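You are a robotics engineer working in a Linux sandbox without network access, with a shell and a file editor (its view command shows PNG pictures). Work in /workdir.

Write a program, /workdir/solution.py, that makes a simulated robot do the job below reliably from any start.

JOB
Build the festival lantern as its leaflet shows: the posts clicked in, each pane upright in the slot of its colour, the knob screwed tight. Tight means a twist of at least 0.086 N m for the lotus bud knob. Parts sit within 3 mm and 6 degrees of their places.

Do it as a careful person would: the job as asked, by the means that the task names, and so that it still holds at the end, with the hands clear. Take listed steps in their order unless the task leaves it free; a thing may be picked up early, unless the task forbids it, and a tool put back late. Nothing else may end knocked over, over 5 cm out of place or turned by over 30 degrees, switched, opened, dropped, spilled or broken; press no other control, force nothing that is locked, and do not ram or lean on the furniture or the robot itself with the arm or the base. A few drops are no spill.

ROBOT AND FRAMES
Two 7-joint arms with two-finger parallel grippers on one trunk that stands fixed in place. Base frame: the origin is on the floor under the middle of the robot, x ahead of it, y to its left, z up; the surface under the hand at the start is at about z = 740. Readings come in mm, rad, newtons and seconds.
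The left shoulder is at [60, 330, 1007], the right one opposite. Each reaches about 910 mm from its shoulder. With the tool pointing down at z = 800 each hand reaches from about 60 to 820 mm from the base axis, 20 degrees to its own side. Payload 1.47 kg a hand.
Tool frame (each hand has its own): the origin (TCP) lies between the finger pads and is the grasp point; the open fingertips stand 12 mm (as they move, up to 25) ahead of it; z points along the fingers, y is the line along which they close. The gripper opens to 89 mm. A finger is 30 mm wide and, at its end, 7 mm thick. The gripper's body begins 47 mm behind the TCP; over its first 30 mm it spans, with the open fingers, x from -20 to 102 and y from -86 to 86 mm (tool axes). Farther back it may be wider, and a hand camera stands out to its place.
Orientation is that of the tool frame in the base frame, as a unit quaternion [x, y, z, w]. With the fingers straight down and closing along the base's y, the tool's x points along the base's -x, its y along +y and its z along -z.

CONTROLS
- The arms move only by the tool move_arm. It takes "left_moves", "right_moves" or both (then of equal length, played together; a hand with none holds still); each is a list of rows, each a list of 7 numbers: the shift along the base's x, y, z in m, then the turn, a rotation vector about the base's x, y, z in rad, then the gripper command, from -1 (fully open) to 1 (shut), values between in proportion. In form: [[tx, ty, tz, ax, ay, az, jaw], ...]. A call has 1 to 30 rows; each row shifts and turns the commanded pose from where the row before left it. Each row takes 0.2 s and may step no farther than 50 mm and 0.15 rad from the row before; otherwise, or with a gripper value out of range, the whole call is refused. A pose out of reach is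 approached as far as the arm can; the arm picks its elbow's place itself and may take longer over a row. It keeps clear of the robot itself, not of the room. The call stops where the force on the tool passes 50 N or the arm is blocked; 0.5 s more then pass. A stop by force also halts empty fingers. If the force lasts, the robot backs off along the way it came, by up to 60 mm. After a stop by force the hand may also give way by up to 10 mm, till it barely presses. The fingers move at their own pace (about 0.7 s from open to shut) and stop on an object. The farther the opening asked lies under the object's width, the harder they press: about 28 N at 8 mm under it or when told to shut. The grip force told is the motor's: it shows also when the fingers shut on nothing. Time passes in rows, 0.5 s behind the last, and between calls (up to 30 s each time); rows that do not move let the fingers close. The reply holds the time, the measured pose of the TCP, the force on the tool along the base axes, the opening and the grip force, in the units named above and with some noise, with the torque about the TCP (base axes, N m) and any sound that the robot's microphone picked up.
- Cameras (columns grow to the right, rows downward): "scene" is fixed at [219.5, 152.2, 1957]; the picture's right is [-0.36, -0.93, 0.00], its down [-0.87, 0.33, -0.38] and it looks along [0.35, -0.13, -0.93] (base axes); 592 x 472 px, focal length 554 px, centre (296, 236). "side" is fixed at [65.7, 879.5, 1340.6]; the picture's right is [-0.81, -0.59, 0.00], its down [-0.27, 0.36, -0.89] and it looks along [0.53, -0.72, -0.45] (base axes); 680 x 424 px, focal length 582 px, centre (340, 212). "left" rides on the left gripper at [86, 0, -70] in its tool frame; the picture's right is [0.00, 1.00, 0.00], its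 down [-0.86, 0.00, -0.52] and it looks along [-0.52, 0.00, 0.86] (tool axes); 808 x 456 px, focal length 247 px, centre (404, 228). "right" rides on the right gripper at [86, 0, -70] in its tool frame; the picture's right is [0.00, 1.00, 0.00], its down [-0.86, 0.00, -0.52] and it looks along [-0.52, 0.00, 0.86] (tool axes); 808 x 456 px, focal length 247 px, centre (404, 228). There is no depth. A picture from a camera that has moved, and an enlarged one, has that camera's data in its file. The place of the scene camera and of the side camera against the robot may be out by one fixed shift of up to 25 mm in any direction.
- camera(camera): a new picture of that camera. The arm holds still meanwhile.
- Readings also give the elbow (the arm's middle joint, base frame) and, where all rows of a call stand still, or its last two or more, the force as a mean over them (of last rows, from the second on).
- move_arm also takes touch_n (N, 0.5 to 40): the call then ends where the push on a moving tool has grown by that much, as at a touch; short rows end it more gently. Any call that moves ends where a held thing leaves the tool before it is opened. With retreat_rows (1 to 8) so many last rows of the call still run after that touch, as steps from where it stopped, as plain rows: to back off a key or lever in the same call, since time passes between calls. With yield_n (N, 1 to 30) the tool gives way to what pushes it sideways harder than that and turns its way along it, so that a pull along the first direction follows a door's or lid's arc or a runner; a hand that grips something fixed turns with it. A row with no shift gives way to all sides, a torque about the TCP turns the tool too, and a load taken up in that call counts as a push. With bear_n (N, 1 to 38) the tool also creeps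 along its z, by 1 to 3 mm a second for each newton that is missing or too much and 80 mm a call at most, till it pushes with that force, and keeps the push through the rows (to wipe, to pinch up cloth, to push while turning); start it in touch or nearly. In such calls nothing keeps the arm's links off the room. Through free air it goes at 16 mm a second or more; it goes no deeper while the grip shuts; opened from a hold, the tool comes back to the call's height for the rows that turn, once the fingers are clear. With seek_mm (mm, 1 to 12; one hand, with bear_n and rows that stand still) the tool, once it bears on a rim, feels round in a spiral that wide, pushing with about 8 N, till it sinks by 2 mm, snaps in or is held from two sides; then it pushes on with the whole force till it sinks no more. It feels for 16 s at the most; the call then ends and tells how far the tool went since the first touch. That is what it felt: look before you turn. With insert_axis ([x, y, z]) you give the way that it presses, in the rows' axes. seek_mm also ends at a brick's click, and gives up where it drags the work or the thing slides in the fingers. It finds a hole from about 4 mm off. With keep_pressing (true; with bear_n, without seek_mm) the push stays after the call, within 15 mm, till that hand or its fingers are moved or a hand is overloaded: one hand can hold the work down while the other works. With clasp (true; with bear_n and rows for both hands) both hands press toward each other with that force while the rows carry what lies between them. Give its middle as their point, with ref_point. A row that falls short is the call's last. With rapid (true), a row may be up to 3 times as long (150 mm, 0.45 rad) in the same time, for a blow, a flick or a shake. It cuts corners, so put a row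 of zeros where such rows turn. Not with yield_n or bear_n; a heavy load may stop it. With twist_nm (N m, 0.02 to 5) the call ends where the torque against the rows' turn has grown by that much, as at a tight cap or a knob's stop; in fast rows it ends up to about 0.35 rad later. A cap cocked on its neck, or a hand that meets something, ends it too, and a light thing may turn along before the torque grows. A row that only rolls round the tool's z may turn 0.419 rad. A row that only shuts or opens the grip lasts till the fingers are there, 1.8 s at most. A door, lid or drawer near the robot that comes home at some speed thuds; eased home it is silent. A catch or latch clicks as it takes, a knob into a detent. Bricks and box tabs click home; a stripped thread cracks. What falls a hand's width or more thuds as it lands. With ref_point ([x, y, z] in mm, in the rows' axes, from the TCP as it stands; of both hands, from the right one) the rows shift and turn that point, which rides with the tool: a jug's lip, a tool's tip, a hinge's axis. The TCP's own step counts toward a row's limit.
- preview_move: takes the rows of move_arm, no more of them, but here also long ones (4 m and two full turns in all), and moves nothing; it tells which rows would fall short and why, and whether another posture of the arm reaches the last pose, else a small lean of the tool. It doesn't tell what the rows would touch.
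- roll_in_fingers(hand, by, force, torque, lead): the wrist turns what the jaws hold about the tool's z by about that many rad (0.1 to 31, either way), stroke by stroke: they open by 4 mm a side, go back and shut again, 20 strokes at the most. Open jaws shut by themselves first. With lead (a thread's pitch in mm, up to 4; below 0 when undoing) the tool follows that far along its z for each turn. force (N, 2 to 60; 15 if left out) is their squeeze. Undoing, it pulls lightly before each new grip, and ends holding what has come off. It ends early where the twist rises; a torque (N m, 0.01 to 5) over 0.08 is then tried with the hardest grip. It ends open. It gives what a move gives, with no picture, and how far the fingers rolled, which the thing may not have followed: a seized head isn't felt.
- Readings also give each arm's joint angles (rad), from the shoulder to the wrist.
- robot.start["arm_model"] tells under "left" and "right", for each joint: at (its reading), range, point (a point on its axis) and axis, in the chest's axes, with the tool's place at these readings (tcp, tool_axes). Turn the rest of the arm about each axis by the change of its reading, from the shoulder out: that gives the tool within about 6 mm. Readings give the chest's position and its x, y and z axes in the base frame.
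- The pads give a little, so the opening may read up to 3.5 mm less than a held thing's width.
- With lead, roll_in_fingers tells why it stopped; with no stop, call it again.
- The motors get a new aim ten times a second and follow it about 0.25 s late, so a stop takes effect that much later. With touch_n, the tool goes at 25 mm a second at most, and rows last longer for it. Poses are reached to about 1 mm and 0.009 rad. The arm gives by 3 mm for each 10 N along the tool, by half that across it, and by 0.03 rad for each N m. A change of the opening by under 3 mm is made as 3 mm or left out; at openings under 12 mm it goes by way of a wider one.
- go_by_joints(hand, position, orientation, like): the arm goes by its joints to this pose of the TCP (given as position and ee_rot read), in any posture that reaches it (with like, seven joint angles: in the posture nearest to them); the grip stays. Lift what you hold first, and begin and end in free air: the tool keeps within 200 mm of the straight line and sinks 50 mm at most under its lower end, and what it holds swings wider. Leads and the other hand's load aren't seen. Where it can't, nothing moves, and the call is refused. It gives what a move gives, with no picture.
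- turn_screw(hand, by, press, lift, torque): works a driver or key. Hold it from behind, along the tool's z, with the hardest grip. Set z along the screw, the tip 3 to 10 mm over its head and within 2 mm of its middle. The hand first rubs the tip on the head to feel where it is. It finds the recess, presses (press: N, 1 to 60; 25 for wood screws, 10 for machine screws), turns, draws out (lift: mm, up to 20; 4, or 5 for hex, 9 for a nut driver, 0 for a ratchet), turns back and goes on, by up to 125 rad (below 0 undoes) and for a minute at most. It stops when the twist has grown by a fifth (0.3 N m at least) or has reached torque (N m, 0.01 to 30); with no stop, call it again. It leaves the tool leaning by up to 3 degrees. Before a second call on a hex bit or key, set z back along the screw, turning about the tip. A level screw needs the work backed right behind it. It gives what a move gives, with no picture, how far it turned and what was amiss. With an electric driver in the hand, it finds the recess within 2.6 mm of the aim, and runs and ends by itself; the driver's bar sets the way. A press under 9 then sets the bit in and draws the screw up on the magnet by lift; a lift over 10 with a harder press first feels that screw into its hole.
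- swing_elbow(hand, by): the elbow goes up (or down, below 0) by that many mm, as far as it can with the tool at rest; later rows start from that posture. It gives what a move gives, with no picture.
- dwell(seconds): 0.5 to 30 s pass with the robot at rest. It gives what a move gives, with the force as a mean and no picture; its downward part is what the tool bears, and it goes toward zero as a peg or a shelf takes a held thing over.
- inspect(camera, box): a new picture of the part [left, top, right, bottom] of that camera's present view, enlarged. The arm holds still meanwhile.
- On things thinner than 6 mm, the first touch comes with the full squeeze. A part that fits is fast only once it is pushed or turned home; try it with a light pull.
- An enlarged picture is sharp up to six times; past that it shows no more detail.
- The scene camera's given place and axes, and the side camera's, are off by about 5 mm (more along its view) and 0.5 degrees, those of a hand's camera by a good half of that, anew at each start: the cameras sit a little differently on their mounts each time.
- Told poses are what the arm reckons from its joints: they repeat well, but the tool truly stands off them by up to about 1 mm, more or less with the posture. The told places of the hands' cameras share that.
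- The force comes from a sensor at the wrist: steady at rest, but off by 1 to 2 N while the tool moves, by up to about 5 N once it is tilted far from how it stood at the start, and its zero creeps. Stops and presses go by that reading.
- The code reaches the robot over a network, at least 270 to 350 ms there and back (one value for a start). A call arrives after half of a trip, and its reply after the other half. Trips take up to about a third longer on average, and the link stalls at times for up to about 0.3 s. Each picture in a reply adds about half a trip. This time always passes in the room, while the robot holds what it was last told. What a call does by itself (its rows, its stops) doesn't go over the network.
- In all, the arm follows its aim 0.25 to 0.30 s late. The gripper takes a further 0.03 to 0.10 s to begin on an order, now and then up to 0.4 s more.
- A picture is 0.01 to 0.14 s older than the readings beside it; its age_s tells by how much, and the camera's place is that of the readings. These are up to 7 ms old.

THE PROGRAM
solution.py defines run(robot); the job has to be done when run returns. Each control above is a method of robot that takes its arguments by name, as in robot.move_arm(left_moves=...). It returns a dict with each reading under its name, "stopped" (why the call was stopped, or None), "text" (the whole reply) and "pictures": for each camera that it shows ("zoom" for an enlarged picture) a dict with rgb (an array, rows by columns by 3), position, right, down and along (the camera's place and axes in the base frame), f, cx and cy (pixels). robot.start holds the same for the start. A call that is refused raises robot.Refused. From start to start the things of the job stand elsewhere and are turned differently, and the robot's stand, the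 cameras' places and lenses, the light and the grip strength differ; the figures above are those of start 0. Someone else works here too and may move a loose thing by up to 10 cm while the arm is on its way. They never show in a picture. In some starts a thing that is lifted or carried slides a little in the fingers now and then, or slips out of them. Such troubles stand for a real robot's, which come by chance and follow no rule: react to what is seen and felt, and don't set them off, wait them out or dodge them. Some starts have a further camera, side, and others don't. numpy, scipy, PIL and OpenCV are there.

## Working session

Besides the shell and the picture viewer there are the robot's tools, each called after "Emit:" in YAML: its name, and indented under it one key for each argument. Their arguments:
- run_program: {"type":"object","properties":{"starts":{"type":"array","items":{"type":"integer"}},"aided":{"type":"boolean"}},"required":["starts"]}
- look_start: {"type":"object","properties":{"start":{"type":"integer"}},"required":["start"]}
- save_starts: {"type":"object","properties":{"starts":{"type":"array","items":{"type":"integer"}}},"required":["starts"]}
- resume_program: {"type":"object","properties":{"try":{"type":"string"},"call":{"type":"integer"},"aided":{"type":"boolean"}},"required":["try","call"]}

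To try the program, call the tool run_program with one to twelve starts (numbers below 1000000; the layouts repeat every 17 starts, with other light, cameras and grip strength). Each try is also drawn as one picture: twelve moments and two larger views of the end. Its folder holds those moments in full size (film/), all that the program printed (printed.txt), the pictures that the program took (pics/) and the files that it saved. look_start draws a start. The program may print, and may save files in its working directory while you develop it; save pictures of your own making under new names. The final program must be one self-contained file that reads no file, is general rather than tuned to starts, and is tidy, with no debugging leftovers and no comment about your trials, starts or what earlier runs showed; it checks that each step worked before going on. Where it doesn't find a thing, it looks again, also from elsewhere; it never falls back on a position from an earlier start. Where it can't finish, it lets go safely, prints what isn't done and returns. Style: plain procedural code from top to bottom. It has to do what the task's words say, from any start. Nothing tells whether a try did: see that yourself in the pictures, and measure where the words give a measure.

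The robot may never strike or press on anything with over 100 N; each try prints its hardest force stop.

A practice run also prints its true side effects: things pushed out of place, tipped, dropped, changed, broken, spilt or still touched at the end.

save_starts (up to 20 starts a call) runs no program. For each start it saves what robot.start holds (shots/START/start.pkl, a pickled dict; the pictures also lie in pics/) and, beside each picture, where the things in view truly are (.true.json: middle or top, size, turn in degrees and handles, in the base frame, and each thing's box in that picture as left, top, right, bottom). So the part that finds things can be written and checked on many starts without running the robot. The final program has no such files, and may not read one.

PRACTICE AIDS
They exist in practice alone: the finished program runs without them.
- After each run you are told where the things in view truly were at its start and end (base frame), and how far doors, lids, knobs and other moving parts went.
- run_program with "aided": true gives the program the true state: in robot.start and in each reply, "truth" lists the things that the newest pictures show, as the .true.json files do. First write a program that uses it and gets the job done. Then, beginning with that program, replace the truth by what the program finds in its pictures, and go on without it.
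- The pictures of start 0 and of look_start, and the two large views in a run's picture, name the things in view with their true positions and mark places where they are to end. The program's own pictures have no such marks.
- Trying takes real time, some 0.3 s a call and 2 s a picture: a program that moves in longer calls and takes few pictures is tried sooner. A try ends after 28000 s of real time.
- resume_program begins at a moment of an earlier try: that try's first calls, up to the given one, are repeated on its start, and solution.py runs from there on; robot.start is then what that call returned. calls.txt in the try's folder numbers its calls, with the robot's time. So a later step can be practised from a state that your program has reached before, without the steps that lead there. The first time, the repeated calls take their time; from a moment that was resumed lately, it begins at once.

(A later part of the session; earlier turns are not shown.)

Emit:
run_program:
  starts: [1,2,4,5,6,8,9]
  aided: true

```text
start 1: the program ran to its end; ended at 4279 s after 1833 calls; force stops 2, the hardest at 58 N; side effects: lantern post3 on the floor; picture: runs/027_start1/film.png
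truly, at the start (base frame, mm): lantern base middle [612.0, -111.0, 756.0], turned -78.0 degrees; lantern lamp middle [783.0, -28.0, 790.0], turned 53.0 degrees; shadow drum middle [887.0, -209.0, 768.0], turned 171.0 degrees; carp pane middle [664.0, -299.0, 805.0], turned -91.0 degrees; star pane middle [769.0, -300.0, 805.0], turned -91.0 degrees; lotus pane middle [594.0, -298.0, 805.0], turned -91.0 degrees; moon pane middle [699.0, -300.0, 805.0], turned -91.0 degrees; hare pane middle [629.0, -299.0, 805.0], turned -91.0 degrees; drum pane middle [734.0, -300.0, 805.0], turned -91.0 degrees; top frame middle [616.0, 284.0, 772.0], turned -106.0 degrees; lantern roof middle [674.0, -514.0, 762.0], turned 21.0 degrees; lantern post middle [593.0, 101.0, 813.0], turned -95.0 degrees; lantern post middle [633.0, 98.0, 813.0], turned -95.0 degrees; lantern post middle [673.0, 95.0, 813.0], turned -95.0 degrees; lantern post middle [590.0, 62.0, 813.0], turned -95.0 degrees; lantern post middle [629.0, 58.0, 813.0], turned -95.0 degrees
truly, at the end (base frame, mm): lantern base middle [463.0, -66.0, 756.0], turned -80.0 degrees; lantern lamp middle [463.0, -66.0, 808.0], turned -143.0 degrees; shadow drum middle [462.0, -66.0, 822.0], turned 177.0 degrees; carp pane middle [394.0, -77.0, 817.0], turned -80.0 degrees; star pane middle [438.0, -130.0, 817.0], turned 159.0 degrees; lotus pane middle [506.0, -120.0, 817.0], turned 40.0 degrees; moon pane middle [531.0, -54.0, 817.0], turned -80.0 degrees; hare pane middle [671.0, -302.0, 805.0], turned -90.0 degrees; drum pane middle [418.0, -12.0, 817.0], turned -141.0 degrees; top frame middle [481.0, -320.0, 772.0], turned 34.0 degrees; lantern roof middle [482.0, -319.0, 772.0], turned -80.0 degrees; lantern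 post middle [538.0, -93.0, 826.0], turned 34.0 degrees; lantern post middle [524.0, -15.0, 826.0], turned -85.0 degrees; lantern post middle [-102.0, 326.0, 6.0], turned 96.0 degrees; lantern post middle [449.0, 13.0, 826.0], turned -100.0 degrees; lantern post middle [401.0, -117.0, 826.0], turned -126.0 degrees
survey ok #2-36 80s; stand_knob ok #36-66 86s; DROP lamp  lamp ok #66-147 207s; DROP drum  drum ok #147-212 171s; slide_base ok #212-229 34s; DROP post 2  post 2 ok #229-341 268s;  post 1 FAILED #341-574 788s;  post 4 ok #574-608 49s;  post 3 ok #608-644 56s; DROP post 6  post 6 ok #644-717 153s;  post 5 ok #717-754 60s; DROP pane 5  pane 5 FAILED #754-802 95s; set_pane pane 5 ok #754-802 95s;  pane 3 ok #802-844 116s; set_pane pane 3 ok #802-844 116s; DROP pane 6  pane 6 ok #844-952 241s; set_pane pane 6 ok #844-952 241s;  pane 1 ok #952-1309 572s; set_pane pane 1 ok #952-1309 572s;  pane 4 ok #1309-1373 107s; set_pane pane 4 ok #1309-1373 107s; DROP pane 2  pane 2 ok #1373-1458 194s; set_pane pane 2 ok #1373-1458 194s; set_panes_upright {} ok #1458-1526 105s; DROP frame  frame ok #1526-1603 172s;  roof ok #1603-1638 66s;  knob ok #1638-1708 253s; panes_stand FAILED #1708-1732 62s; leans [0.2, 0.2, 0.7, 7.6, 0.2]
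open_lantern FAILED #1732-1833 303s; Not done: setting upright a pane that has tipped, and what follows.
cpu 775s calls 1833 time 4246

start 2: the program ran to its end; ended at 3028 s after 1213 calls; force stops 0; side effects: none; picture: runs/027_start2/film.png
truly, at the start (base frame, mm): lantern base middle [527.0, -4.0, 756.0], turned 175.0 degrees; lantern lamp middle [723.0, -84.0, 790.0], turned 30.0 degrees; shadow drum middle [851.0, -113.0, 768.0], turned -71.0 degrees; carp pane middle [643.0, -163.0, 805.0], turned -92.0 degrees; star pane middle [748.0, -167.0, 805.0], turned -92.0 degrees; lotus pane middle [573.0, -160.0, 805.0], turned -92.0 degrees; moon pane middle [678.0, -164.0, 805.0], turned -92.0 degrees; hare pane middle [608.0, -161.0, 805.0], turned -92.0 degrees; drum pane middle [713.0, -166.0, 805.0], turned -92.0 degrees; top frame middle [524.0, 340.0, 772.0], turned 171.0 degrees; lantern roof middle [635.0, -391.0, 762.0], turned -34.0 degrees; lantern post middle [610.0, 205.0, 813.0], turned -90.0 degrees; lantern post middle [650.0, 205.0, 813.0], turned -90.0 degrees; lantern post middle [690.0, 205.0, 813.0], turned -90.0 degrees; lantern post middle [610.0, 165.0, 813.0], turned -90.0 degrees; lantern post middle [650.0, 165.0, 813.0], turned -90.0 degrees
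truly, at the end (base frame, mm): lantern base middle [527.0, -4.0, 756.0], turned 174.0 degrees; lantern lamp middle [527.0, -5.0, 808.0], turned 35.0 degrees; shadow drum middle [527.0, -5.0, 822.0], turned -140.0 degrees; carp pane middle [533.0, 64.0, 817.0], turned 175.0 degrees; star pane middle [471.0, 37.0, 817.0], turned -126.0 degrees; lotus pane middle [464.0, -34.0, 817.0], turned -65.0 degrees; moon pane middle [521.0, -73.0, 817.0], turned 174.0 degrees; hare pane middle [583.0, -45.0, 817.0], turned -126.0 degrees; drum pane middle [590.0, 23.0, 817.0], turned 115.0 degrees; top frame middle [526.0, -4.0, 914.0], turned 114.0 degrees; lantern roof middle [526.0, -3.0, 914.0], turned -6.0 degrees; lantern post middle [560.0, -77.0, 826.0], turned -86.0 degrees; lantern post middle [480.0, -69.0, 826.0], turned -99.0 degrees; lantern post middle [447.0, 4.0, 826.0], turned -93.0 degrees; lantern post middle [606.0, -12.0, 826.0], turned -111.0 degrees; lantern post middle [750.0, 39.0, 746.0], turned -12.0 degrees
survey ok #2-38 82s; stand_knob ok #38-71 89s; DROP lamp  lamp ok #71-140 173s; DROP drum  drum ok #140-212 187s; slide_base ok #212-213 0s;  post 2 ok #213-253 75s;  post 1 ok #253-290 60s;  post 4 ok #290-334 66s; DROP post 3  post 3 FAILED #334-376 81s; DROP post 6  post 6 ok #376-447 214s;  post 5 ok #447-487 64s;  pane 5 ok #487-525 67s; set_pane pane 5 ok #487-525 67s;  pane 3 ok #525-558 62s; set_pane pane 3 ok #525-558 62s; DROP pane 6  pane 6 ok #558-636 194s; set_pane pane 6 ok #558-636 194s;  pane 1 ok #636-691 95s; set_pane pane 1 ok #636-691 95s; DROP pane 4  pane 4 ok #691-785 226s; set_pane pane 4 ok #691-785 226s; DROP pane 2  pane 2 ok #785-867 213s; set_pane pane 2 ok #785-867 213s; set_panes_upright {} ok #867-950 143s; DROP frame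  frame ok #950-1019 166s;  roof ok #1019-1055 60s;  knob ok #1055-1129 253s; panes_stand FAILED #1129-1148 59s; leans [2.7, 0.2, 0.6, 0.5, 0.1, 5.6]
open_lantern FAILED #1148-1213 390s; Not done: setting upright a pane that has tipped, and what follows.
cpu 515s calls 1213 time 3028

start 4: the program ran to its end; ended at 3656 s after 1463 calls; force stops 0; side effects: none; picture: runs/027_start4/film.png
truly, at the start (base frame, mm): lantern base middle [632.0, -16.0, 756.0], turned -87.0 degrees; lantern lamp middle [487.0, -39.0, 790.0], turned -176.0 degrees; shadow drum middle [476.0, -163.0, 768.0], turned 68.0 degrees; carp pane middle [687.0, -217.0, 805.0], turned -86.0 degrees; star pane middle [792.0, -210.0, 805.0], turned -86.0 degrees; lotus pane middle [617.0, -222.0, 805.0], turned -86.0 degrees; moon pane middle [722.0, -215.0, 805.0], turned -86.0 degrees; hare pane middle [652.0, -219.0, 805.0], turned -86.0 degrees; drum pane middle [757.0, -212.0, 805.0], turned -86.0 degrees; top frame middle [642.0, 423.0, 772.0], turned -164.0 degrees; lantern roof middle [811.0, -426.0, 762.0], turned 138.0 degrees; lantern post middle [571.0, 202.0, 813.0], turned -75.0 degrees; lantern post middle [610.0, 212.0, 813.0], turned -75.0 degrees; lantern post middle [648.0, 222.0, 813.0], turned -75.0 degrees; lantern post middle [581.0, 163.0, 813.0], turned -75.0 degrees; lantern post middle [620.0, 173.0, 813.0], turned -75.0 degrees
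truly, at the end (base frame, mm): lantern base middle [726.0, -192.0, 756.0], turned -150.0 degrees; lantern lamp middle [705.0, -209.0, 800.0], turned 69.0 degrees; shadow drum middle [694.0, -218.0, 806.0], turned 17.0 degrees; carp pane middle [641.0, -56.0, 742.0], turned -147.0 degrees; star pane middle [657.0, -192.0, 817.0], turned -90.0 degrees; lotus pane middle [687.0, -258.0, 817.0], turned 150.0 degrees; moon pane middle [745.0, -178.0, 789.0], turned -124.0 degrees; hare pane middle [754.0, -165.0, 792.0], turned 62.0 degrees; drum pane middle [795.0, -83.0, 758.0], turned -33.0 degrees; top frame middle [651.0, -429.0, 787.0], turned -152.0 degrees; lantern roof middle [650.0, -425.0, 784.0], turned 138.0 degrees; lantern post middle [726.0, -272.0, 826.0], turned -144.0 degrees; lantern post middle [795.0, -233.0, 826.0], turned -143.0 degrees; lantern post middle [795.0, -153.0, 826.0], turned -138.0 degrees; lantern post middle [656.0, -232.0, 826.0], turned -170.0 degrees; lantern post middle [657.0, -152.0, 826.0], turned -166.0 degrees
survey ok #2-38 83s; DROP knob stand_knob ok #38-94 163s; DROP lamp  lamp ok #94-178 219s;  drum ok #178-211 61s; slide_base ok #211-226 33s;  post 2 ok #226-264 69s;  post 1 ok #264-297 52s;  post 4 ok #297-336 58s;  post 3 ok #336-370 53s; DROP post 6  post 6 ok #370-448 160s; DROP post 5  post 5 ok #448-656 545s;  pane 5 ok #656-695 65s;  pane 5 ok #712-713 0s; set_pane pane 5 ok #656-713 96s;  pane 3 ok #713-749 66s; set_pane pane 3 ok #713-749 66s;  pane 6 ok #749-787 65s; set_pane pane 6 ok #749-787 65s; DROP pane 1  pane 1 ok #787-929 352s; set_pane pane 1 ok #787-929 352s; DROP pane 4  pane 4 ok #929-1028 236s; set_pane pane 4 ok #929-1028 236s; DROP pane 2  pane 2 ok #1028-1159 322s; set_pane pane 2 ok #1028-1159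 322s; set_panes_upright {} ok #1159-1166 13s;  frame ok #1166-1200 52s; DROP roof  roof ok #1200-1269 165s;  knob ok #1269-1410 496s; panes_stand FAILED #1410-1429 57s; leans [0.3, 0.6, 5.9, 7.8, 0.2, 0.6]
le "solution.py", line 1560, in find_fallen
    fit(views, [resting(other) for other in near])
    ~~~^^^^^^^^^^^^^^^^^^^^^^^^^^^^^^^^^^^^^^^^^^^
  File "solution.py", line 2882, in fit
    im = _overlay(v, [m for t, _, _ in free for m in family(t)]); cv2.putText(im, f"{_L['pic']} {v['camera']} #{_L['n']}", (5, 20), 0, .7, (0, 255, 255), 2)
  File "solution.py", line 2859, in _overlay
    P, n = edges_in_sight(view, things, 500)
           ~~~~~~~~~~~~~~^^^^^^^^^^^^^^^^^^^
  File "solution.py", line 667, in edges_in_sight
    points, directions = map(np.vstack, zip(*[outline(thing, eye) for thing in things]))
    ^^^^^^^^^^^^^^^^^^
ValueError: not enough values to unpack (expected 2, got 0)

Not done: the step at hand (not enough values to unpack (expected 2, got 0)), and what follows.
cpu 610s calls 1463 time 3656

start 5: the program ran to its end; ended at 2877 s after 1249 calls; force stops 0; side effects: none; picture: runs/027_start5/film.png
truly, at the start (base frame, mm): lantern base middle [663.0, -66.0, 756.0], turned -92.0 degrees; lantern lamp middle [509.0, 8.0, 790.0], turned 125.0 degrees; shadow drum middle [435.0, -8.0, 768.0], turned -173.0 degrees; carp pane middle [673.0, -240.0, 805.0], turned -90.0 degrees; star pane middle [778.0, -240.0, 805.0], turned -90.0 degrees; lotus pane middle [603.0, -240.0, 805.0], turned -90.0 degrees; moon pane middle [708.0, -240.0, 805.0], turned -90.0 degrees; hare pane middle [638.0, -240.0, 805.0], turned -90.0 degrees; drum pane middle [743.0, -240.0, 805.0], turned -90.0 degrees; top frame middle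 [586.0, 295.0, 772.0], turned 8.0 degrees; lantern roof middle [707.0, -480.0, 762.0], turned -57.0 degrees; lantern post middle [618.0, 136.0, 813.0], turned -99.0 degrees; lantern post middle [657.0, 130.0, 813.0], turned -99.0 degrees; lantern post middle [697.0, 123.0, 813.0], turned -99.0 degrees; lantern post middle [612.0, 96.0, 813.0], turned -99.0 degrees; lantern post middle [651.0, 90.0, 813.0], turned -99.0 degrees
truly, at the end (base frame, mm): lantern base middle [490.0, -44.0, 756.0], turned -93.0 degrees; lantern lamp middle [490.0, -45.0, 808.0], turned 92.0 degrees; shadow drum middle [489.0, -45.0, 822.0], turned 71.0 degrees; carp pane middle [634.0, -239.0, 805.0], turned -93.0 degrees; star pane middle [643.0, -241.0, 805.0], turned -93.0 degrees; lotus pane middle [521.0, -106.0, 817.0], turned -153.0 degrees; moon pane middle [558.0, -49.0, 817.0], turned -93.0 degrees; hare pane middle [527.0, 14.0, 817.0], turned 146.0 degrees; drum pane middle [458.0, 17.0, 817.0], turned -153.0 degrees; top frame middle [490.0, -44.0, 914.0], turned -32.0 degrees; lantern roof middle [489.0, -45.0, 914.0], turned -32.0 degrees; lantern post middle [557.0, -88.0, 826.0], turned 170.0 degrees; lantern post middle [561.0, -8.0, 826.0], turned 161.0 degrees; lantern post middle [494.0, 35.0, 826.0], turned -74.0 degrees; lantern post middle [485.0, -124.0, 826.0], turned -123.0 degrees; lantern post middle [418.0, -81.0, 826.0], turned -123.0 degrees
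survey ok #2-42 87s; stand_knob ok #42-78 86s;  lamp ok #78-109 47s; DROP drum  drum ok #109-191 194s; slide_base ok #191-203 25s; DROP post 2  post 2 ok #203-384 520s;  post 1 ok #384-421 54s; DROP post 4  post 4 ok #421-525 239s;  post 3 ok #525-562 58s;  post 6 ok #562-599 57s;  post 5 ok #599-636 59s;  pane 5 ok #636-674 69s; set_pane pane 5 ok #636-674 69s; DROP pane 3  pane 3 ok #674-784 243s; set_pane pane 3 ok #674-784 243s; DROP pane 6  pane 6 ok #784-874 219s; set_pane pane 6 ok #784-874 219s; DROP pane 1  pane 1 FAILED #874-923 99s; set_pane pane 1 ok #874-923 99s;  pane 4 FAILED #923-1005 198s; set_pane pane 4 ok #923-1005 198s;  pane 2 ok #1005-1042 55s; set_pane pane 2 ok #1005-1042 55s; set_panes_upright {} ok #1042-1075 54s; DROP frame  frame ok #1075-1137 160s;  roof ok #1137-1174 61s;  knob ok #1174-1231 230s; panes_stand ok #1231-1249 56s; leans [1.5, 0.3, 0.1, 1.1]
The lantern is built.
cpu 489s calls 1249 time 2877

start 6: the program ran to its end; ended at 5289 s after 2369 calls; force stops 0; side effects: none; picture: runs/027_start6/film.png
truly, at the start (base frame, mm): lantern base middle [589.0, 57.0, 756.0], turned -78.0 degrees; lantern lamp middle [566.0, 324.0, 790.0], turned 18.0 degrees; shadow drum middle [776.0, -39.0, 768.0], turned 29.0 degrees; carp pane middle [600.0, -161.0, 805.0], turned -75.0 degrees; star pane middle [702.0, -134.0, 805.0], turned -75.0 degrees; lotus pane middle [532.0, -178.0, 805.0], turned -75.0 degrees; moon pane middle [634.0, -152.0, 805.0], turned -75.0 degrees; hare pane middle [566.0, -170.0, 805.0], turned -75.0 degrees; drum pane middle [668.0, -143.0, 805.0], turned -75.0 degrees; top frame middle [606.0, 500.0, 772.0], turned 131.0 degrees; lantern roof middle [717.0, -413.0, 762.0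], turned -78.0 degrees; lantern post middle [637.0, 274.0, 813.0], turned -72.0 degrees; lantern post middle [675.0, 286.0, 813.0], turned -72.0 degrees; lantern post middle [713.0, 299.0, 813.0], turned -72.0 degrees; lantern post middle [649.0, 236.0, 813.0], turned -72.0 degrees; lantern post middle [687.0, 248.0, 813.0], turned -72.0 degrees
truly, at the end (base frame, mm): lantern base middle [499.0, 25.0, 756.0], turned -80.0 degrees; lantern lamp middle [498.0, -28.0, 773.0], turned -122.0 degrees; shadow drum middle [379.0, -352.0, 766.0], turned -91.0 degrees; carp pane middle [431.0, 14.0, 817.0], turned -80.0 degrees; star pane middle [475.0, -40.0, 817.0], turned 159.0 degrees; lotus pane middle [522.0, -183.0, 805.0], turned 105.0 degrees; moon pane middle [568.0, 37.0, 817.0], turned -80.0 degrees; hare pane middle [617.0, -16.0, 754.0], turned 164.0 degrees; drum pane middle [454.0, 79.0, 817.0], turned -140.0 degrees; top frame middle [499.0, 25.0, 914.0], turned 100.0 degrees; lantern roof middle [499.0, 26.0, 914.0], turned -20.0 degrees; lantern post middle [574.0, -2.0, 826.0], turned -92.0 degrees; lantern post middle [560.0, 77.0, 826.0], turned -74.0 degrees; lantern post middle [426.0, -356.0, 761.0], turned -71.0 degrees; lantern post middle [512.0, -53.0, 826.0], turned 16.0 degrees; lantern post middle [437.0, -26.0, 826.0], turned -98.0 degrees
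survey ok #2-36 82s; stand_knob ok #36-65 75s;  lamp ok #65-101 67s;  drum ok #101-138 69s; slide_base ok #138-152 25s;  post 2 ok #152-194 73s; DROP post 1  post 1 ok #194-274 203s;  post 4 ok #274-311 63s;  post 3 ok #311-347 59s; DROP post 6  post 6 FAILED #347-815 1427s;  post 5 ok #815-848 57s; DROP pane 2  pane 2 FAILED #848-892 90s; set_pane pane 2 ok #848-892 90s; DROP pane 4  pane 4 ok #892-967 219s; set_pane pane 4 ok #892-967 219s; DROP pane 1  pane 1 FAILED #967-2009 1899s; set_pane pane 1 ok #967-2009 1899s;  pane 6 ok #2009-2053 86s; set_pane pane 6 ok #2009-2053 86s;  pane 3 ok #2053-2089 64s; set_pane pane 3 ok #2053-2089 64s;  pane 5 ok #2089-2155 109s; set_pane pane 5 ok #2089-2155 109s; set_panes_upright {} ok #2155-2162 8s; DROP frame  frame ok #2162-2249 244s;  roof ok #2249-2282 57s;  knob ok #2282-2351 250s; panes_stand ok #2351-2369 56s; leans [0.1, 0.1, 0.1, 0.3]
The lantern is built.
cpu 655s calls 2369 time 5289

start 8: the program ran to its end; ended at 2581 s after 1188 calls; force stops 0; side effects: none; picture: runs/027_start8/film.png
truly, at the start (base frame, mm): lantern base middle [520.0, -6.0, 756.0], turned 91.0 degrees; lantern lamp middle [564.0, 185.0, 790.0], turned 84.0 degrees; shadow drum middle [835.0, -47.0, 768.0], turned -59.0 degrees; carp pane middle [633.0, -184.0, 805.0], turned -86.0 degrees; star pane middle [738.0, -177.0, 805.0], turned -86.0 degrees; lotus pane middle [563.0, -188.0, 805.0], turned -86.0 degrees; moon pane middle [668.0, -182.0, 805.0], turned -86.0 degrees; hare pane middle [598.0, -186.0, 805.0], turned -86.0 degrees; drum pane middle [703.0, -179.0, 805.0], turned -86.0 degrees; top frame middle [712.0, 349.0, 772.0], turned -86.0 degrees; lantern roof middle [754.0, -395.0, 762.0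], turned 27.0 degrees; lantern post middle [704.0, 194.0, 813.0], turned -115.0 degrees; lantern post middle [740.0, 177.0, 813.0], turned -115.0 degrees; lantern post middle [776.0, 159.0, 813.0], turned -115.0 degrees; lantern post middle [687.0, 158.0, 813.0], turned -115.0 degrees; lantern post middle [723.0, 141.0, 813.0], turned -115.0 degrees
truly, at the end (base frame, mm): lantern base middle [519.0, -6.0, 756.0], turned 91.0 degrees; lantern lamp middle [519.0, -6.0, 808.0], turned 65.0 degrees; shadow drum middle [520.0, -6.0, 822.0], turned -33.0 degrees; carp pane middle [588.0, -5.0, 817.0], turned -88.0 degrees; star pane middle [552.0, 54.0, 817.0], turned 151.0 degrees; lotus pane middle [483.0, 54.0, 817.0], turned -149.0 degrees; moon pane middle [449.0, -8.0, 817.0], turned -88.0 degrees; hare pane middle [485.0, -66.0, 817.0], turned 151.0 degrees; drum pane middle [657.0, -20.0, 752.0], turned -150.0 degrees; top frame middle [519.0, -6.0, 914.0], turned -149.0 degrees; lantern roof middle [697.0, -244.0, 774.0], turned 63.0 degrees; lantern post middle [520.0, -86.0, 826.0], turned -123.0 degrees; lantern post middle [450.0, -47.0, 826.0], turned 71.0 degrees; lantern post middle [449.0, 33.0, 826.0], turned -134.0 degrees; lantern post middle [589.0, -45.0, 826.0], turned -172.0 degrees; lantern post middle [587.0, 35.0, 826.0], turned -174.0 degrees
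survey ok #2-36 79s; stand_knob ok #36-63 76s;  lamp ok #63-100 62s; DROP drum  drum ok #100-176 196s; slide_base ok #176-177 0s;  post 1 ok #177-216 64s; DROP post 2  post 2 ok #216-325 266s;  post 3 ok #325-361 58s; DROP post 4  post 4 ok #361-526 412s;  post 5 ok #526-593 108s;  post 6 ok #593-662 108s; DROP pane 2  pane 2 ok #662-743 210s; set_pane pane 2 ok #662-743 210s;  pane 4 ok #743-785 73s; set_pane pane 4 ok #743-785 73s;  pane 1 ok #785-819 57s; set_pane pane 1 ok #785-819 57s; DROP pane 6  pane 6 ok #819-916 223s; set_pane pane 6 ok #819-916 223s;  pane 3 ok #916-955 70s; set_pane pane 3 ok #916-955 70s; DROP pane 5  pane 5 FAILED #955-1005 92s; set_pane pane 5 ok #955-1005 92s; set_panes_upright {} ok #1005-1032 91s;  frame ok #1032-1061 48s; DROP roof  roof FAILED #1061-1185 270s; Not done: the roof, and what follows.
cpu 466s calls 1188 time 2581

start 9: the program ran to its end; ended at 3239 s after 1402 calls; force stops 2, the hardest at 74 N; side effects: none; picture: runs/027_start9/film.png
truly, at the start (base frame, mm): lantern base middle [604.0, -55.0, 756.0], turned -8.0 degrees; lantern lamp middle [844.0, 42.0, 790.0], turned -91.0 degrees; shadow drum middle [770.0, 174.0, 768.0], turned -73.0 degrees; carp pane middle [651.0, -272.0, 805.0], turned -74.0 degrees; star pane middle [752.0, -243.0, 805.0], turned -74.0 degrees; lotus pane middle [583.0, -292.0, 805.0], turned -74.0 degrees; moon pane middle [684.0, -263.0, 805.0], turned -74.0 degrees; hare pane middle [617.0, -282.0, 805.0], turned -74.0 degrees; drum pane middle [718.0, -253.0, 805.0], turned -74.0 degrees; top frame middle [611.0, 343.0, 772.0], turned -132.0 degrees; lantern roof middle [756.0, -492.0, 762.0], turned -1.0 degrees; lantern post middle [607.0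, 157.0, 813.0], turned -88.0 degrees; lantern post middle [647.0, 159.0, 813.0], turned -88.0 degrees; lantern post middle [687.0, 160.0, 813.0], turned -88.0 degrees; lantern post middle [609.0, 117.0, 813.0], turned -88.0 degrees; lantern post middle [649.0, 119.0, 813.0], turned -88.0 degrees
truly, at the end (base frame, mm): lantern base middle [490.0, -43.0, 756.0], turned -11.0 degrees; lantern lamp middle [491.0, -44.0, 808.0], turned 154.0 degrees; shadow drum middle [490.0, -44.0, 822.0], turned -54.0 degrees; carp pane middle [477.0, -111.0, 817.0], turned 170.0 degrees; star pane middle [543.0, -88.0, 817.0], turned -131.0 degrees; lotus pane middle [556.0, -21.0, 817.0], turned 110.0 degrees; moon pane middle [503.0, 24.0, 817.0], turned -11.0 degrees; hare pane middle [438.0, 1.0, 817.0], turned 50.0 degrees; drum pane middle [425.0, -67.0, 817.0], turned 110.0 degrees; top frame middle [537.0, 461.0, 772.0], turned 61.0 degrees; lantern roof middle [537.0, 460.0, 772.0], turned -59.0 degrees; lantern post middle [517.0, -119.0, 826.0], turned -94.0 degrees; lantern post middle [753.0, -19.0, 746.0], turned 171.0 degrees; lantern post middle [412.0, -29.0, 826.0], turned -68.0 degrees; lantern post middle [569.0, -58.0, 826.0], turned -93.0 degrees; lantern post middle [542.0, 17.0, 826.0], turned -108.0 degrees
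survey ok #2-37 82s; DROP knob stand_knob ok #37-141 282s; DROP lamp  lamp ok #141-202 156s; DROP drum  drum ok #202-268 181s; slide_base ok #268-285 40s;  post 2 ok #285-323 63s;  post 1 ok #323-360 56s; DROP post 4  post 4 FAILED #360-426 148s;  post 3 ok #426-468 108s; DROP post 6  post 6 ok #468-570 238s;  post 5 ok #570-605 65s; DROP pane 2  pane 2 ok #605-691 197s;  pane 2 ok #710-711 0s; set_pane pane 2 ok #605-711 224s;  pane 4 ok #711-754 71s; set_pane pane 4 ok #711-754 71s;  pane 1 ok #754-798 77s; set_pane pane 1 ok #754-798 77s; DROP pane 6  pane 6 ok #798-899 243s; set_pane pane 6 ok #798-899 243s; DROP pane 3  pane 3 ok #899-990 216s; set_pane pane 3 ok #899-990 216s;  pane 5 ok #990-1029 74s; set_pane pane 5 ok #990-1029 74s; set_panes_upright {} ok #1029-1096 101s; DROP frame  frame ok #1096-1168 170s; DROP roof  roof ok #1168-1242 170s;  knob ok #1242-1353 292s; panes_stand FAILED #1353-1374 60s; leans [0.1, 7.4, 0.2, 7.0, 0.4, 0.2]
le "solution.py", line 1560, in find_fallen
    fit(views, [resting(other) for other in near])
    ~~~^^^^^^^^^^^^^^^^^^^^^^^^^^^^^^^^^^^^^^^^^^^
  File "solution.py", line 2882, in fit
    im = _overlay(v, [m for t, _, _ in free for m in family(t)]); cv2.putText(im, f"{_L['pic']} {v['camera']} #{_L['n']}", (5, 20), 0, .7, (0, 255, 255), 2)
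  File "solution.py", line 2859, in _overlay
    P, n = edges_in_sight(view, things, 500)
           ~~~~~~~~~~~~~~^^^^^^^^^^^^^^^^^^^
  File "solution.py", line 667, in edges_in_sight
    points, directions = map(np.vstack, zip(*[outline(thing, eye) for thing in things]))
    ^^^^^^^^^^^^^^^^^^
ValueError: not enough values to unpack (expected 2, got 0)

Not done: the step at hand (not enough values to unpack (expected 2, got 0)), and what follows.
cpu 555s calls 1402 time 3239
```

```bash
cd /workdir && wc -l src/*.py && ls
```

```text
# notes (dev only)
Leaflet order: 1 base, 2 lamp in centre ring, 3 drum on lamp pin, 4 six posts, 5 panes orange(hare) blue(moon) green(lotus), 6 yellow(star) red(carp) purple(drum), 7 frame, 8 roof, 9 knob (lies on side at start).
Rack near->far: green, orange, red, blue, purple, yellow (35 mm pitch). tr.py: truth(s). mont.py out cols w files.
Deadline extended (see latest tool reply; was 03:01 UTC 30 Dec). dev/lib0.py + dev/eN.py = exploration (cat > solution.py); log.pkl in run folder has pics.
Tool tilt 80deg at z=800 -> forearm hit table (60 N). move_arm replies have no pictures. Run of 62 calls/35 pics ~2 min.
Do NOT view a picture in the same batch as the script making it (stale pics waste context).
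show.py RUN [cols w "[ids]"] -> v/a.png. dev/geo.py,g1.py: geometry measuring on run 003 (cal003.npy).
Plan: edge-model fitting, hand-eye calibration on base (errors ~3-4mm), tool with camera outward + tilt for reach (tool down reach ~715 from shoulder),
 move base nearer if allowed, other hand as observer before insertion, far panes need edge grip + re-rack, knob stand-up by 45deg grip.
GEOMETRY (mm, z from part's foot): base hex R108 plate z4..18, sockets R80 at corners (ro9.6, bore 6.2+chamfer, top 32), rails +-3.1..7.4 len ~59 top 30, centre ring ro19.8 ri~15.8 top 26.
 lamp r15 0..32, (12,34), flame (9,34)(10,42)(6.5,52)(3,58), pin r2.5 to 94, tip 100, collar r6 80..82. post r6 0..124, rings 45,90 (+-1.5), pin r3.3 124..130 tip 136; block top 22, post foot z5, pitch 40.
 drum r27 0..50, red bands 44.5..49.5, hub r7 44..56 hole r3. frame hub r16 top 32, stud r3 to 64 (M6x1). roof hub r18 28..44 hole r4. pane 59x5x118, rack foot z6.
Run 004 (start 1): base is loose (5 N), lifted by centre ring (TCP z 783.5, w 39) and moved 115 mm: NO side effect. Lamp placed OK (foot z 758). 
 Deltas seem relative to last COMMANDED pose (track it); each move has ~0.6mm/0.2deg random error, joints have deadband. Arm gets stuck in bad postures (joint 6/7 limit) -> need own IK + go_by_joints.
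 Drum at 887,-209 with tilt 45: 'arm is stretched'. Posts pressed with 30N seek: z mid 827 (foot 759), no click told yet.
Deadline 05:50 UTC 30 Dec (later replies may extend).
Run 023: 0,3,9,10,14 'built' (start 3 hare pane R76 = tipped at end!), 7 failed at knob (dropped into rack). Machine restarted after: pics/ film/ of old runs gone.
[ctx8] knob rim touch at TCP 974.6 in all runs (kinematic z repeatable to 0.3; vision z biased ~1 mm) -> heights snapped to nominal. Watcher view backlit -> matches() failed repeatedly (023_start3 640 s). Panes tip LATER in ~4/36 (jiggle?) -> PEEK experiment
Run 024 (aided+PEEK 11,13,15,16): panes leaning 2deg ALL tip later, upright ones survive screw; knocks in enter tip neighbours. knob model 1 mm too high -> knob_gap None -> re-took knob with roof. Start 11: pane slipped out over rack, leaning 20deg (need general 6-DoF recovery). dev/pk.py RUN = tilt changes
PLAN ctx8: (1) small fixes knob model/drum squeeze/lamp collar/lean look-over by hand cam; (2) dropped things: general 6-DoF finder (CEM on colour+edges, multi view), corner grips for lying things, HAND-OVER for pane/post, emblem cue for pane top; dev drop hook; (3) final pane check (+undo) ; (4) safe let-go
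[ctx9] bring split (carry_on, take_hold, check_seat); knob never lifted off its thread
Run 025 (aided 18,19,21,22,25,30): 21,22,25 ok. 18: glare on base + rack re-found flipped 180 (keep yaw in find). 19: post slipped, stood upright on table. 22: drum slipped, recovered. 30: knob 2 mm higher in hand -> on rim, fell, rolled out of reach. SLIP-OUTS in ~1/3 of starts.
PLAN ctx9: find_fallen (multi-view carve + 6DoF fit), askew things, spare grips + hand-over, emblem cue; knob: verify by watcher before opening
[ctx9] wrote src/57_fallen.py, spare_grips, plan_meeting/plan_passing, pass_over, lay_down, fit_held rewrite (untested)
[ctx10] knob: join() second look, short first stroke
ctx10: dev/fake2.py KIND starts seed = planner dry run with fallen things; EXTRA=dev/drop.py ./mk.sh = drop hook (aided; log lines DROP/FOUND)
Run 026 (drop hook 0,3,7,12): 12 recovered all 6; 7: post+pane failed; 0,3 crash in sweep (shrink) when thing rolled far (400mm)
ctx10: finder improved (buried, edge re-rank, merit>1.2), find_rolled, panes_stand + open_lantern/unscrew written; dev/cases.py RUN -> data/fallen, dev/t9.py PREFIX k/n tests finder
   114 src/10_head.py
   237 src/20_shapes.py
   153 src/30_arm.py
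   415 src/40_vision.py
   165 src/50_find.py
   265 src/55_survey.py
   269 src/57_fallen.py
   238 src/60_move.py
   304 src/70_plan.py
   466 src/80_handle.py
   183 src/90_job.py
  2809 total
__pycache__
build.sh
data
dev
lg.sh
mk.sh
mont.py
pics
runs
shots
show.py
solution.py
src
start0
tr.py
v
```

```bash
cd /workdir && cat src/90_job.py
```

```text
# ---------------------------------------------------------------- the job

def put_back(thing, start):
    """Frees the hand of a thing that could not be put where it should go."""
    hand = thing["host"]
    for station in [start] * (start["host"] is None) + way_stations(thing)[:3]:
        if thing["host"] == hand and thing["grip"]["places"] and put(thing, station, 0.0):
            release(thing, station, hand)
    if thing["host"] == hand:
        lay_down(thing)


def carry_on(thing, goals):
    """Carries a thing one hop nearer to the goals. Gives the station where a hand now holds it."""
    hop = plan_move(thing, goals)
    if hop is None:
        return None
    station, hand, grip, angle, end_angle = hop
    start = thing["station"] if thing["host"] else table_station(at_rest(thing, thing["pose"]))
    thing["stations"] = [start, station or goals[0]]
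    if take(thing, hand, grip, angle) and (station or pass_over(thing, goals[0])) \
            and put(thing, station or goals[0], end_angle):
        return station or goals[0]
    thing["failures"].append((hand, grip["cost"]))
    if thing["host"] in HANDS:
        put_back(thing, start)
    return None


def bring(thing, goals, fasten=None):
    """Brings a thing to one of the goals, by way of other places if it takes another grip.
    fasten is what remains to be done there before the hand lets go."""
    for _ in range(10):
        refresh()
        if not find_missing():
            return False
        if not fasten and any(sits_at(thing, goal) for goal in goals):
            return True
        if fasten and is_at(thing, goals[0]):
            station = goals[0] if take_hold(thing, goals[0]) else None
        else:
            station = carry_on(thing, goals)
        if station:
            hand, arrived = thing["host"], any(station is goal for goal in goals)
            fast = arrived and fasten is not None and fasten(thing, station)
            if release(thing, station, hand) and arrived and not fasten or fast:
                return True
    return False


def slide_base():
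    """Draws the base along the table to where both hands reach all round it."""
    base = THINGS["base"]
    for _ in range(4):
        refresh()
        start = base["pose"][0]
        if max(norm((start - shoulder(hand))[:2]) for hand in HANDS) < 590:
            return True
        others = cKDTree(skin_of(known_things(family(base)))[:, :2])
        spots = SITE + grid(span(100, 10), span(60, 10), [0])
        way = start + np.linspace(0.2, 1, 9)[:, None, None] * (spots - start)
        room = others.query(way[..., :2])[0] - 108
        far = np.max([norm((spots - shoulder(hand))[:, :2]) for hand in HANDS], axis=0)
        merit = (0.3 * room[-1].clip(max=50) - far.clip(min=560) - 0.1 * norm(spots - start)
                 - 1000 * (room.min(0) < min(6, others.query(start[:2])[0] - 109)))
        spot = spots[merit.argmax()]
        if norm(spot - start) < 12:
            return True
        hand, grip, angle = plan_slide(base, spot)
        if hand is None:
            return False
        if grasp(base, hand, grip, angle):
            aim = STATE["aim"][hand]
            shift = (spot - base["pose"][0]) * (1, 1, 0) + 0.5 * UP
            play(hand, straight(aim, shifted(aim, shift), 10))
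            let_go(hand, grip["opening"])
            set_pose(base, at_rest(base, base["pose"]))
            look_at(base, hand)
    return False


def stand_knob():
    knob = THINGS["knob"]
    spots = [station for station in way_stations(knob) if is_upright(station["seat"])]
    return bring(knob, spots)


def set_pane(pane, slot):
    """Brings a pane to its slot, and straightens it as long as it tips there."""
    for _ in range(5):
        if not bring(pane, [slot]):
            return False
        if lean_of(pane) < 3 * DEG:
            break
        straighten(pane)
    return True


def set_panes_upright(slots):
    """Straightens the panes till all stand plumb: one that leans would tip at the next jolt."""
    for _ in range(12):
        refresh()
        if not look_over_panes():
            continue
        pane = max(of_kind("pane"), key=lean_of)
        if lean_of(pane) < 1.1 * DEG:
            return True
        straighten(pane)
        if not set_pane(pane, slots[pane["colour"]]):
            return False
    return look_over_panes() and max(map(lean_of, of_kind("pane"))) < 2.5 * DEG


def open_lantern():
    """Takes knob, roof and frame off again, to get at the panes."""
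    knob = THINGS["knob"]
    if not unscrew(knob):
        return False
    put_back(knob, knob["station"])
    return all(bring(THINGS[name], way_stations(THINGS[name])) for name in ("roof", "frame"))


def close_lantern(slots):
    """Puts frame, roof and knob on over upright panes. Gives what is left undone."""
    if not set_panes_upright(slots):
        return "the panes"
    if not bring(THINGS["frame"], [make_station("base", (142 * UP, LEVEL), 12, 24, 95)]):
        return "the top frame"
    on_frame = make_station("frame", (10 * UP, LEVEL), 32, 60, 110, 2.5, foot=22)
    if not bring(THINGS["roof"], [on_frame]):
        return "the roof"
    on_roof = make_station("roof", (44 * UP, LEVEL), 10, 25, 25, 7.7, steepest=0)
    if not bring(THINGS["knob"], [on_roof], screw):
        return "the knob"
    return None


def build():
    """The leaflet's steps in their order. Gives the first that is left undone."""
    if not survey():
        return "finding the parts"
    stand_knob()
    if not bring(THINGS["lamp"], [make_station("base", (PLATE * UP, LEVEL), 7.6, 26, 28)]):
        return "the lamp"
    on_lamp = make_station("lamp", (38 * UP, LEVEL), 18, 72, 32, 2.5, foot=38)
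    if not bring(THINGS["drum"], [on_lamp]):
        return "the shadow drum"
    slide_base()
    sockets = [make_station("base", socket, 13.6, 145, 20, 3.0, steepest=0) for socket in SOCKETS]
    sockets.sort(key=lambda socket: -norm(seat_pose(socket)[0] - shoulder("left")))
    for socket in sockets:
        post = min(of_kind("post"), key=lambda post: (post["host"] == "base",
                                                      norm(post["pose"][0] - shoulder("left"))))
        if not bring(post, [socket], press):
            return "the posts"
    slots = {colour: make_station("base", STATE["slots"][colour], 13.0, 148, 40)
             for colour in PANE_ORDER}
    for colour, slot in slots.items():
        if not set_pane(next(pane for pane in of_kind("pane") if pane["colour"] == colour), slot):
            return f"the {colour} pane"
    for tries_left in (2, 1, 0):
        undone = close_lantern(slots)
        if undone or panes_stand():
            return undone
        if not (tries_left and open_lantern()):
            break
    return "setting upright a pane that has tipped"


def run(robot):
    take_stock(robot)
    for hand in HANDS:
        go_by_joints(hand, parking_pose(hand))
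    try:
        undone = build()
    except (robot.Refused, ValueError, IndexError, cv2.error) as error:
        undone = f"the step at hand ({error})"
    for hand in HANDS:
        for thing in riders(hand):
            lay_down(thing)
    for hand in HANDS:
        park(hand)
    print("The lantern is built." if undone is None else f"Not done: {undone}, and what follows.")
```

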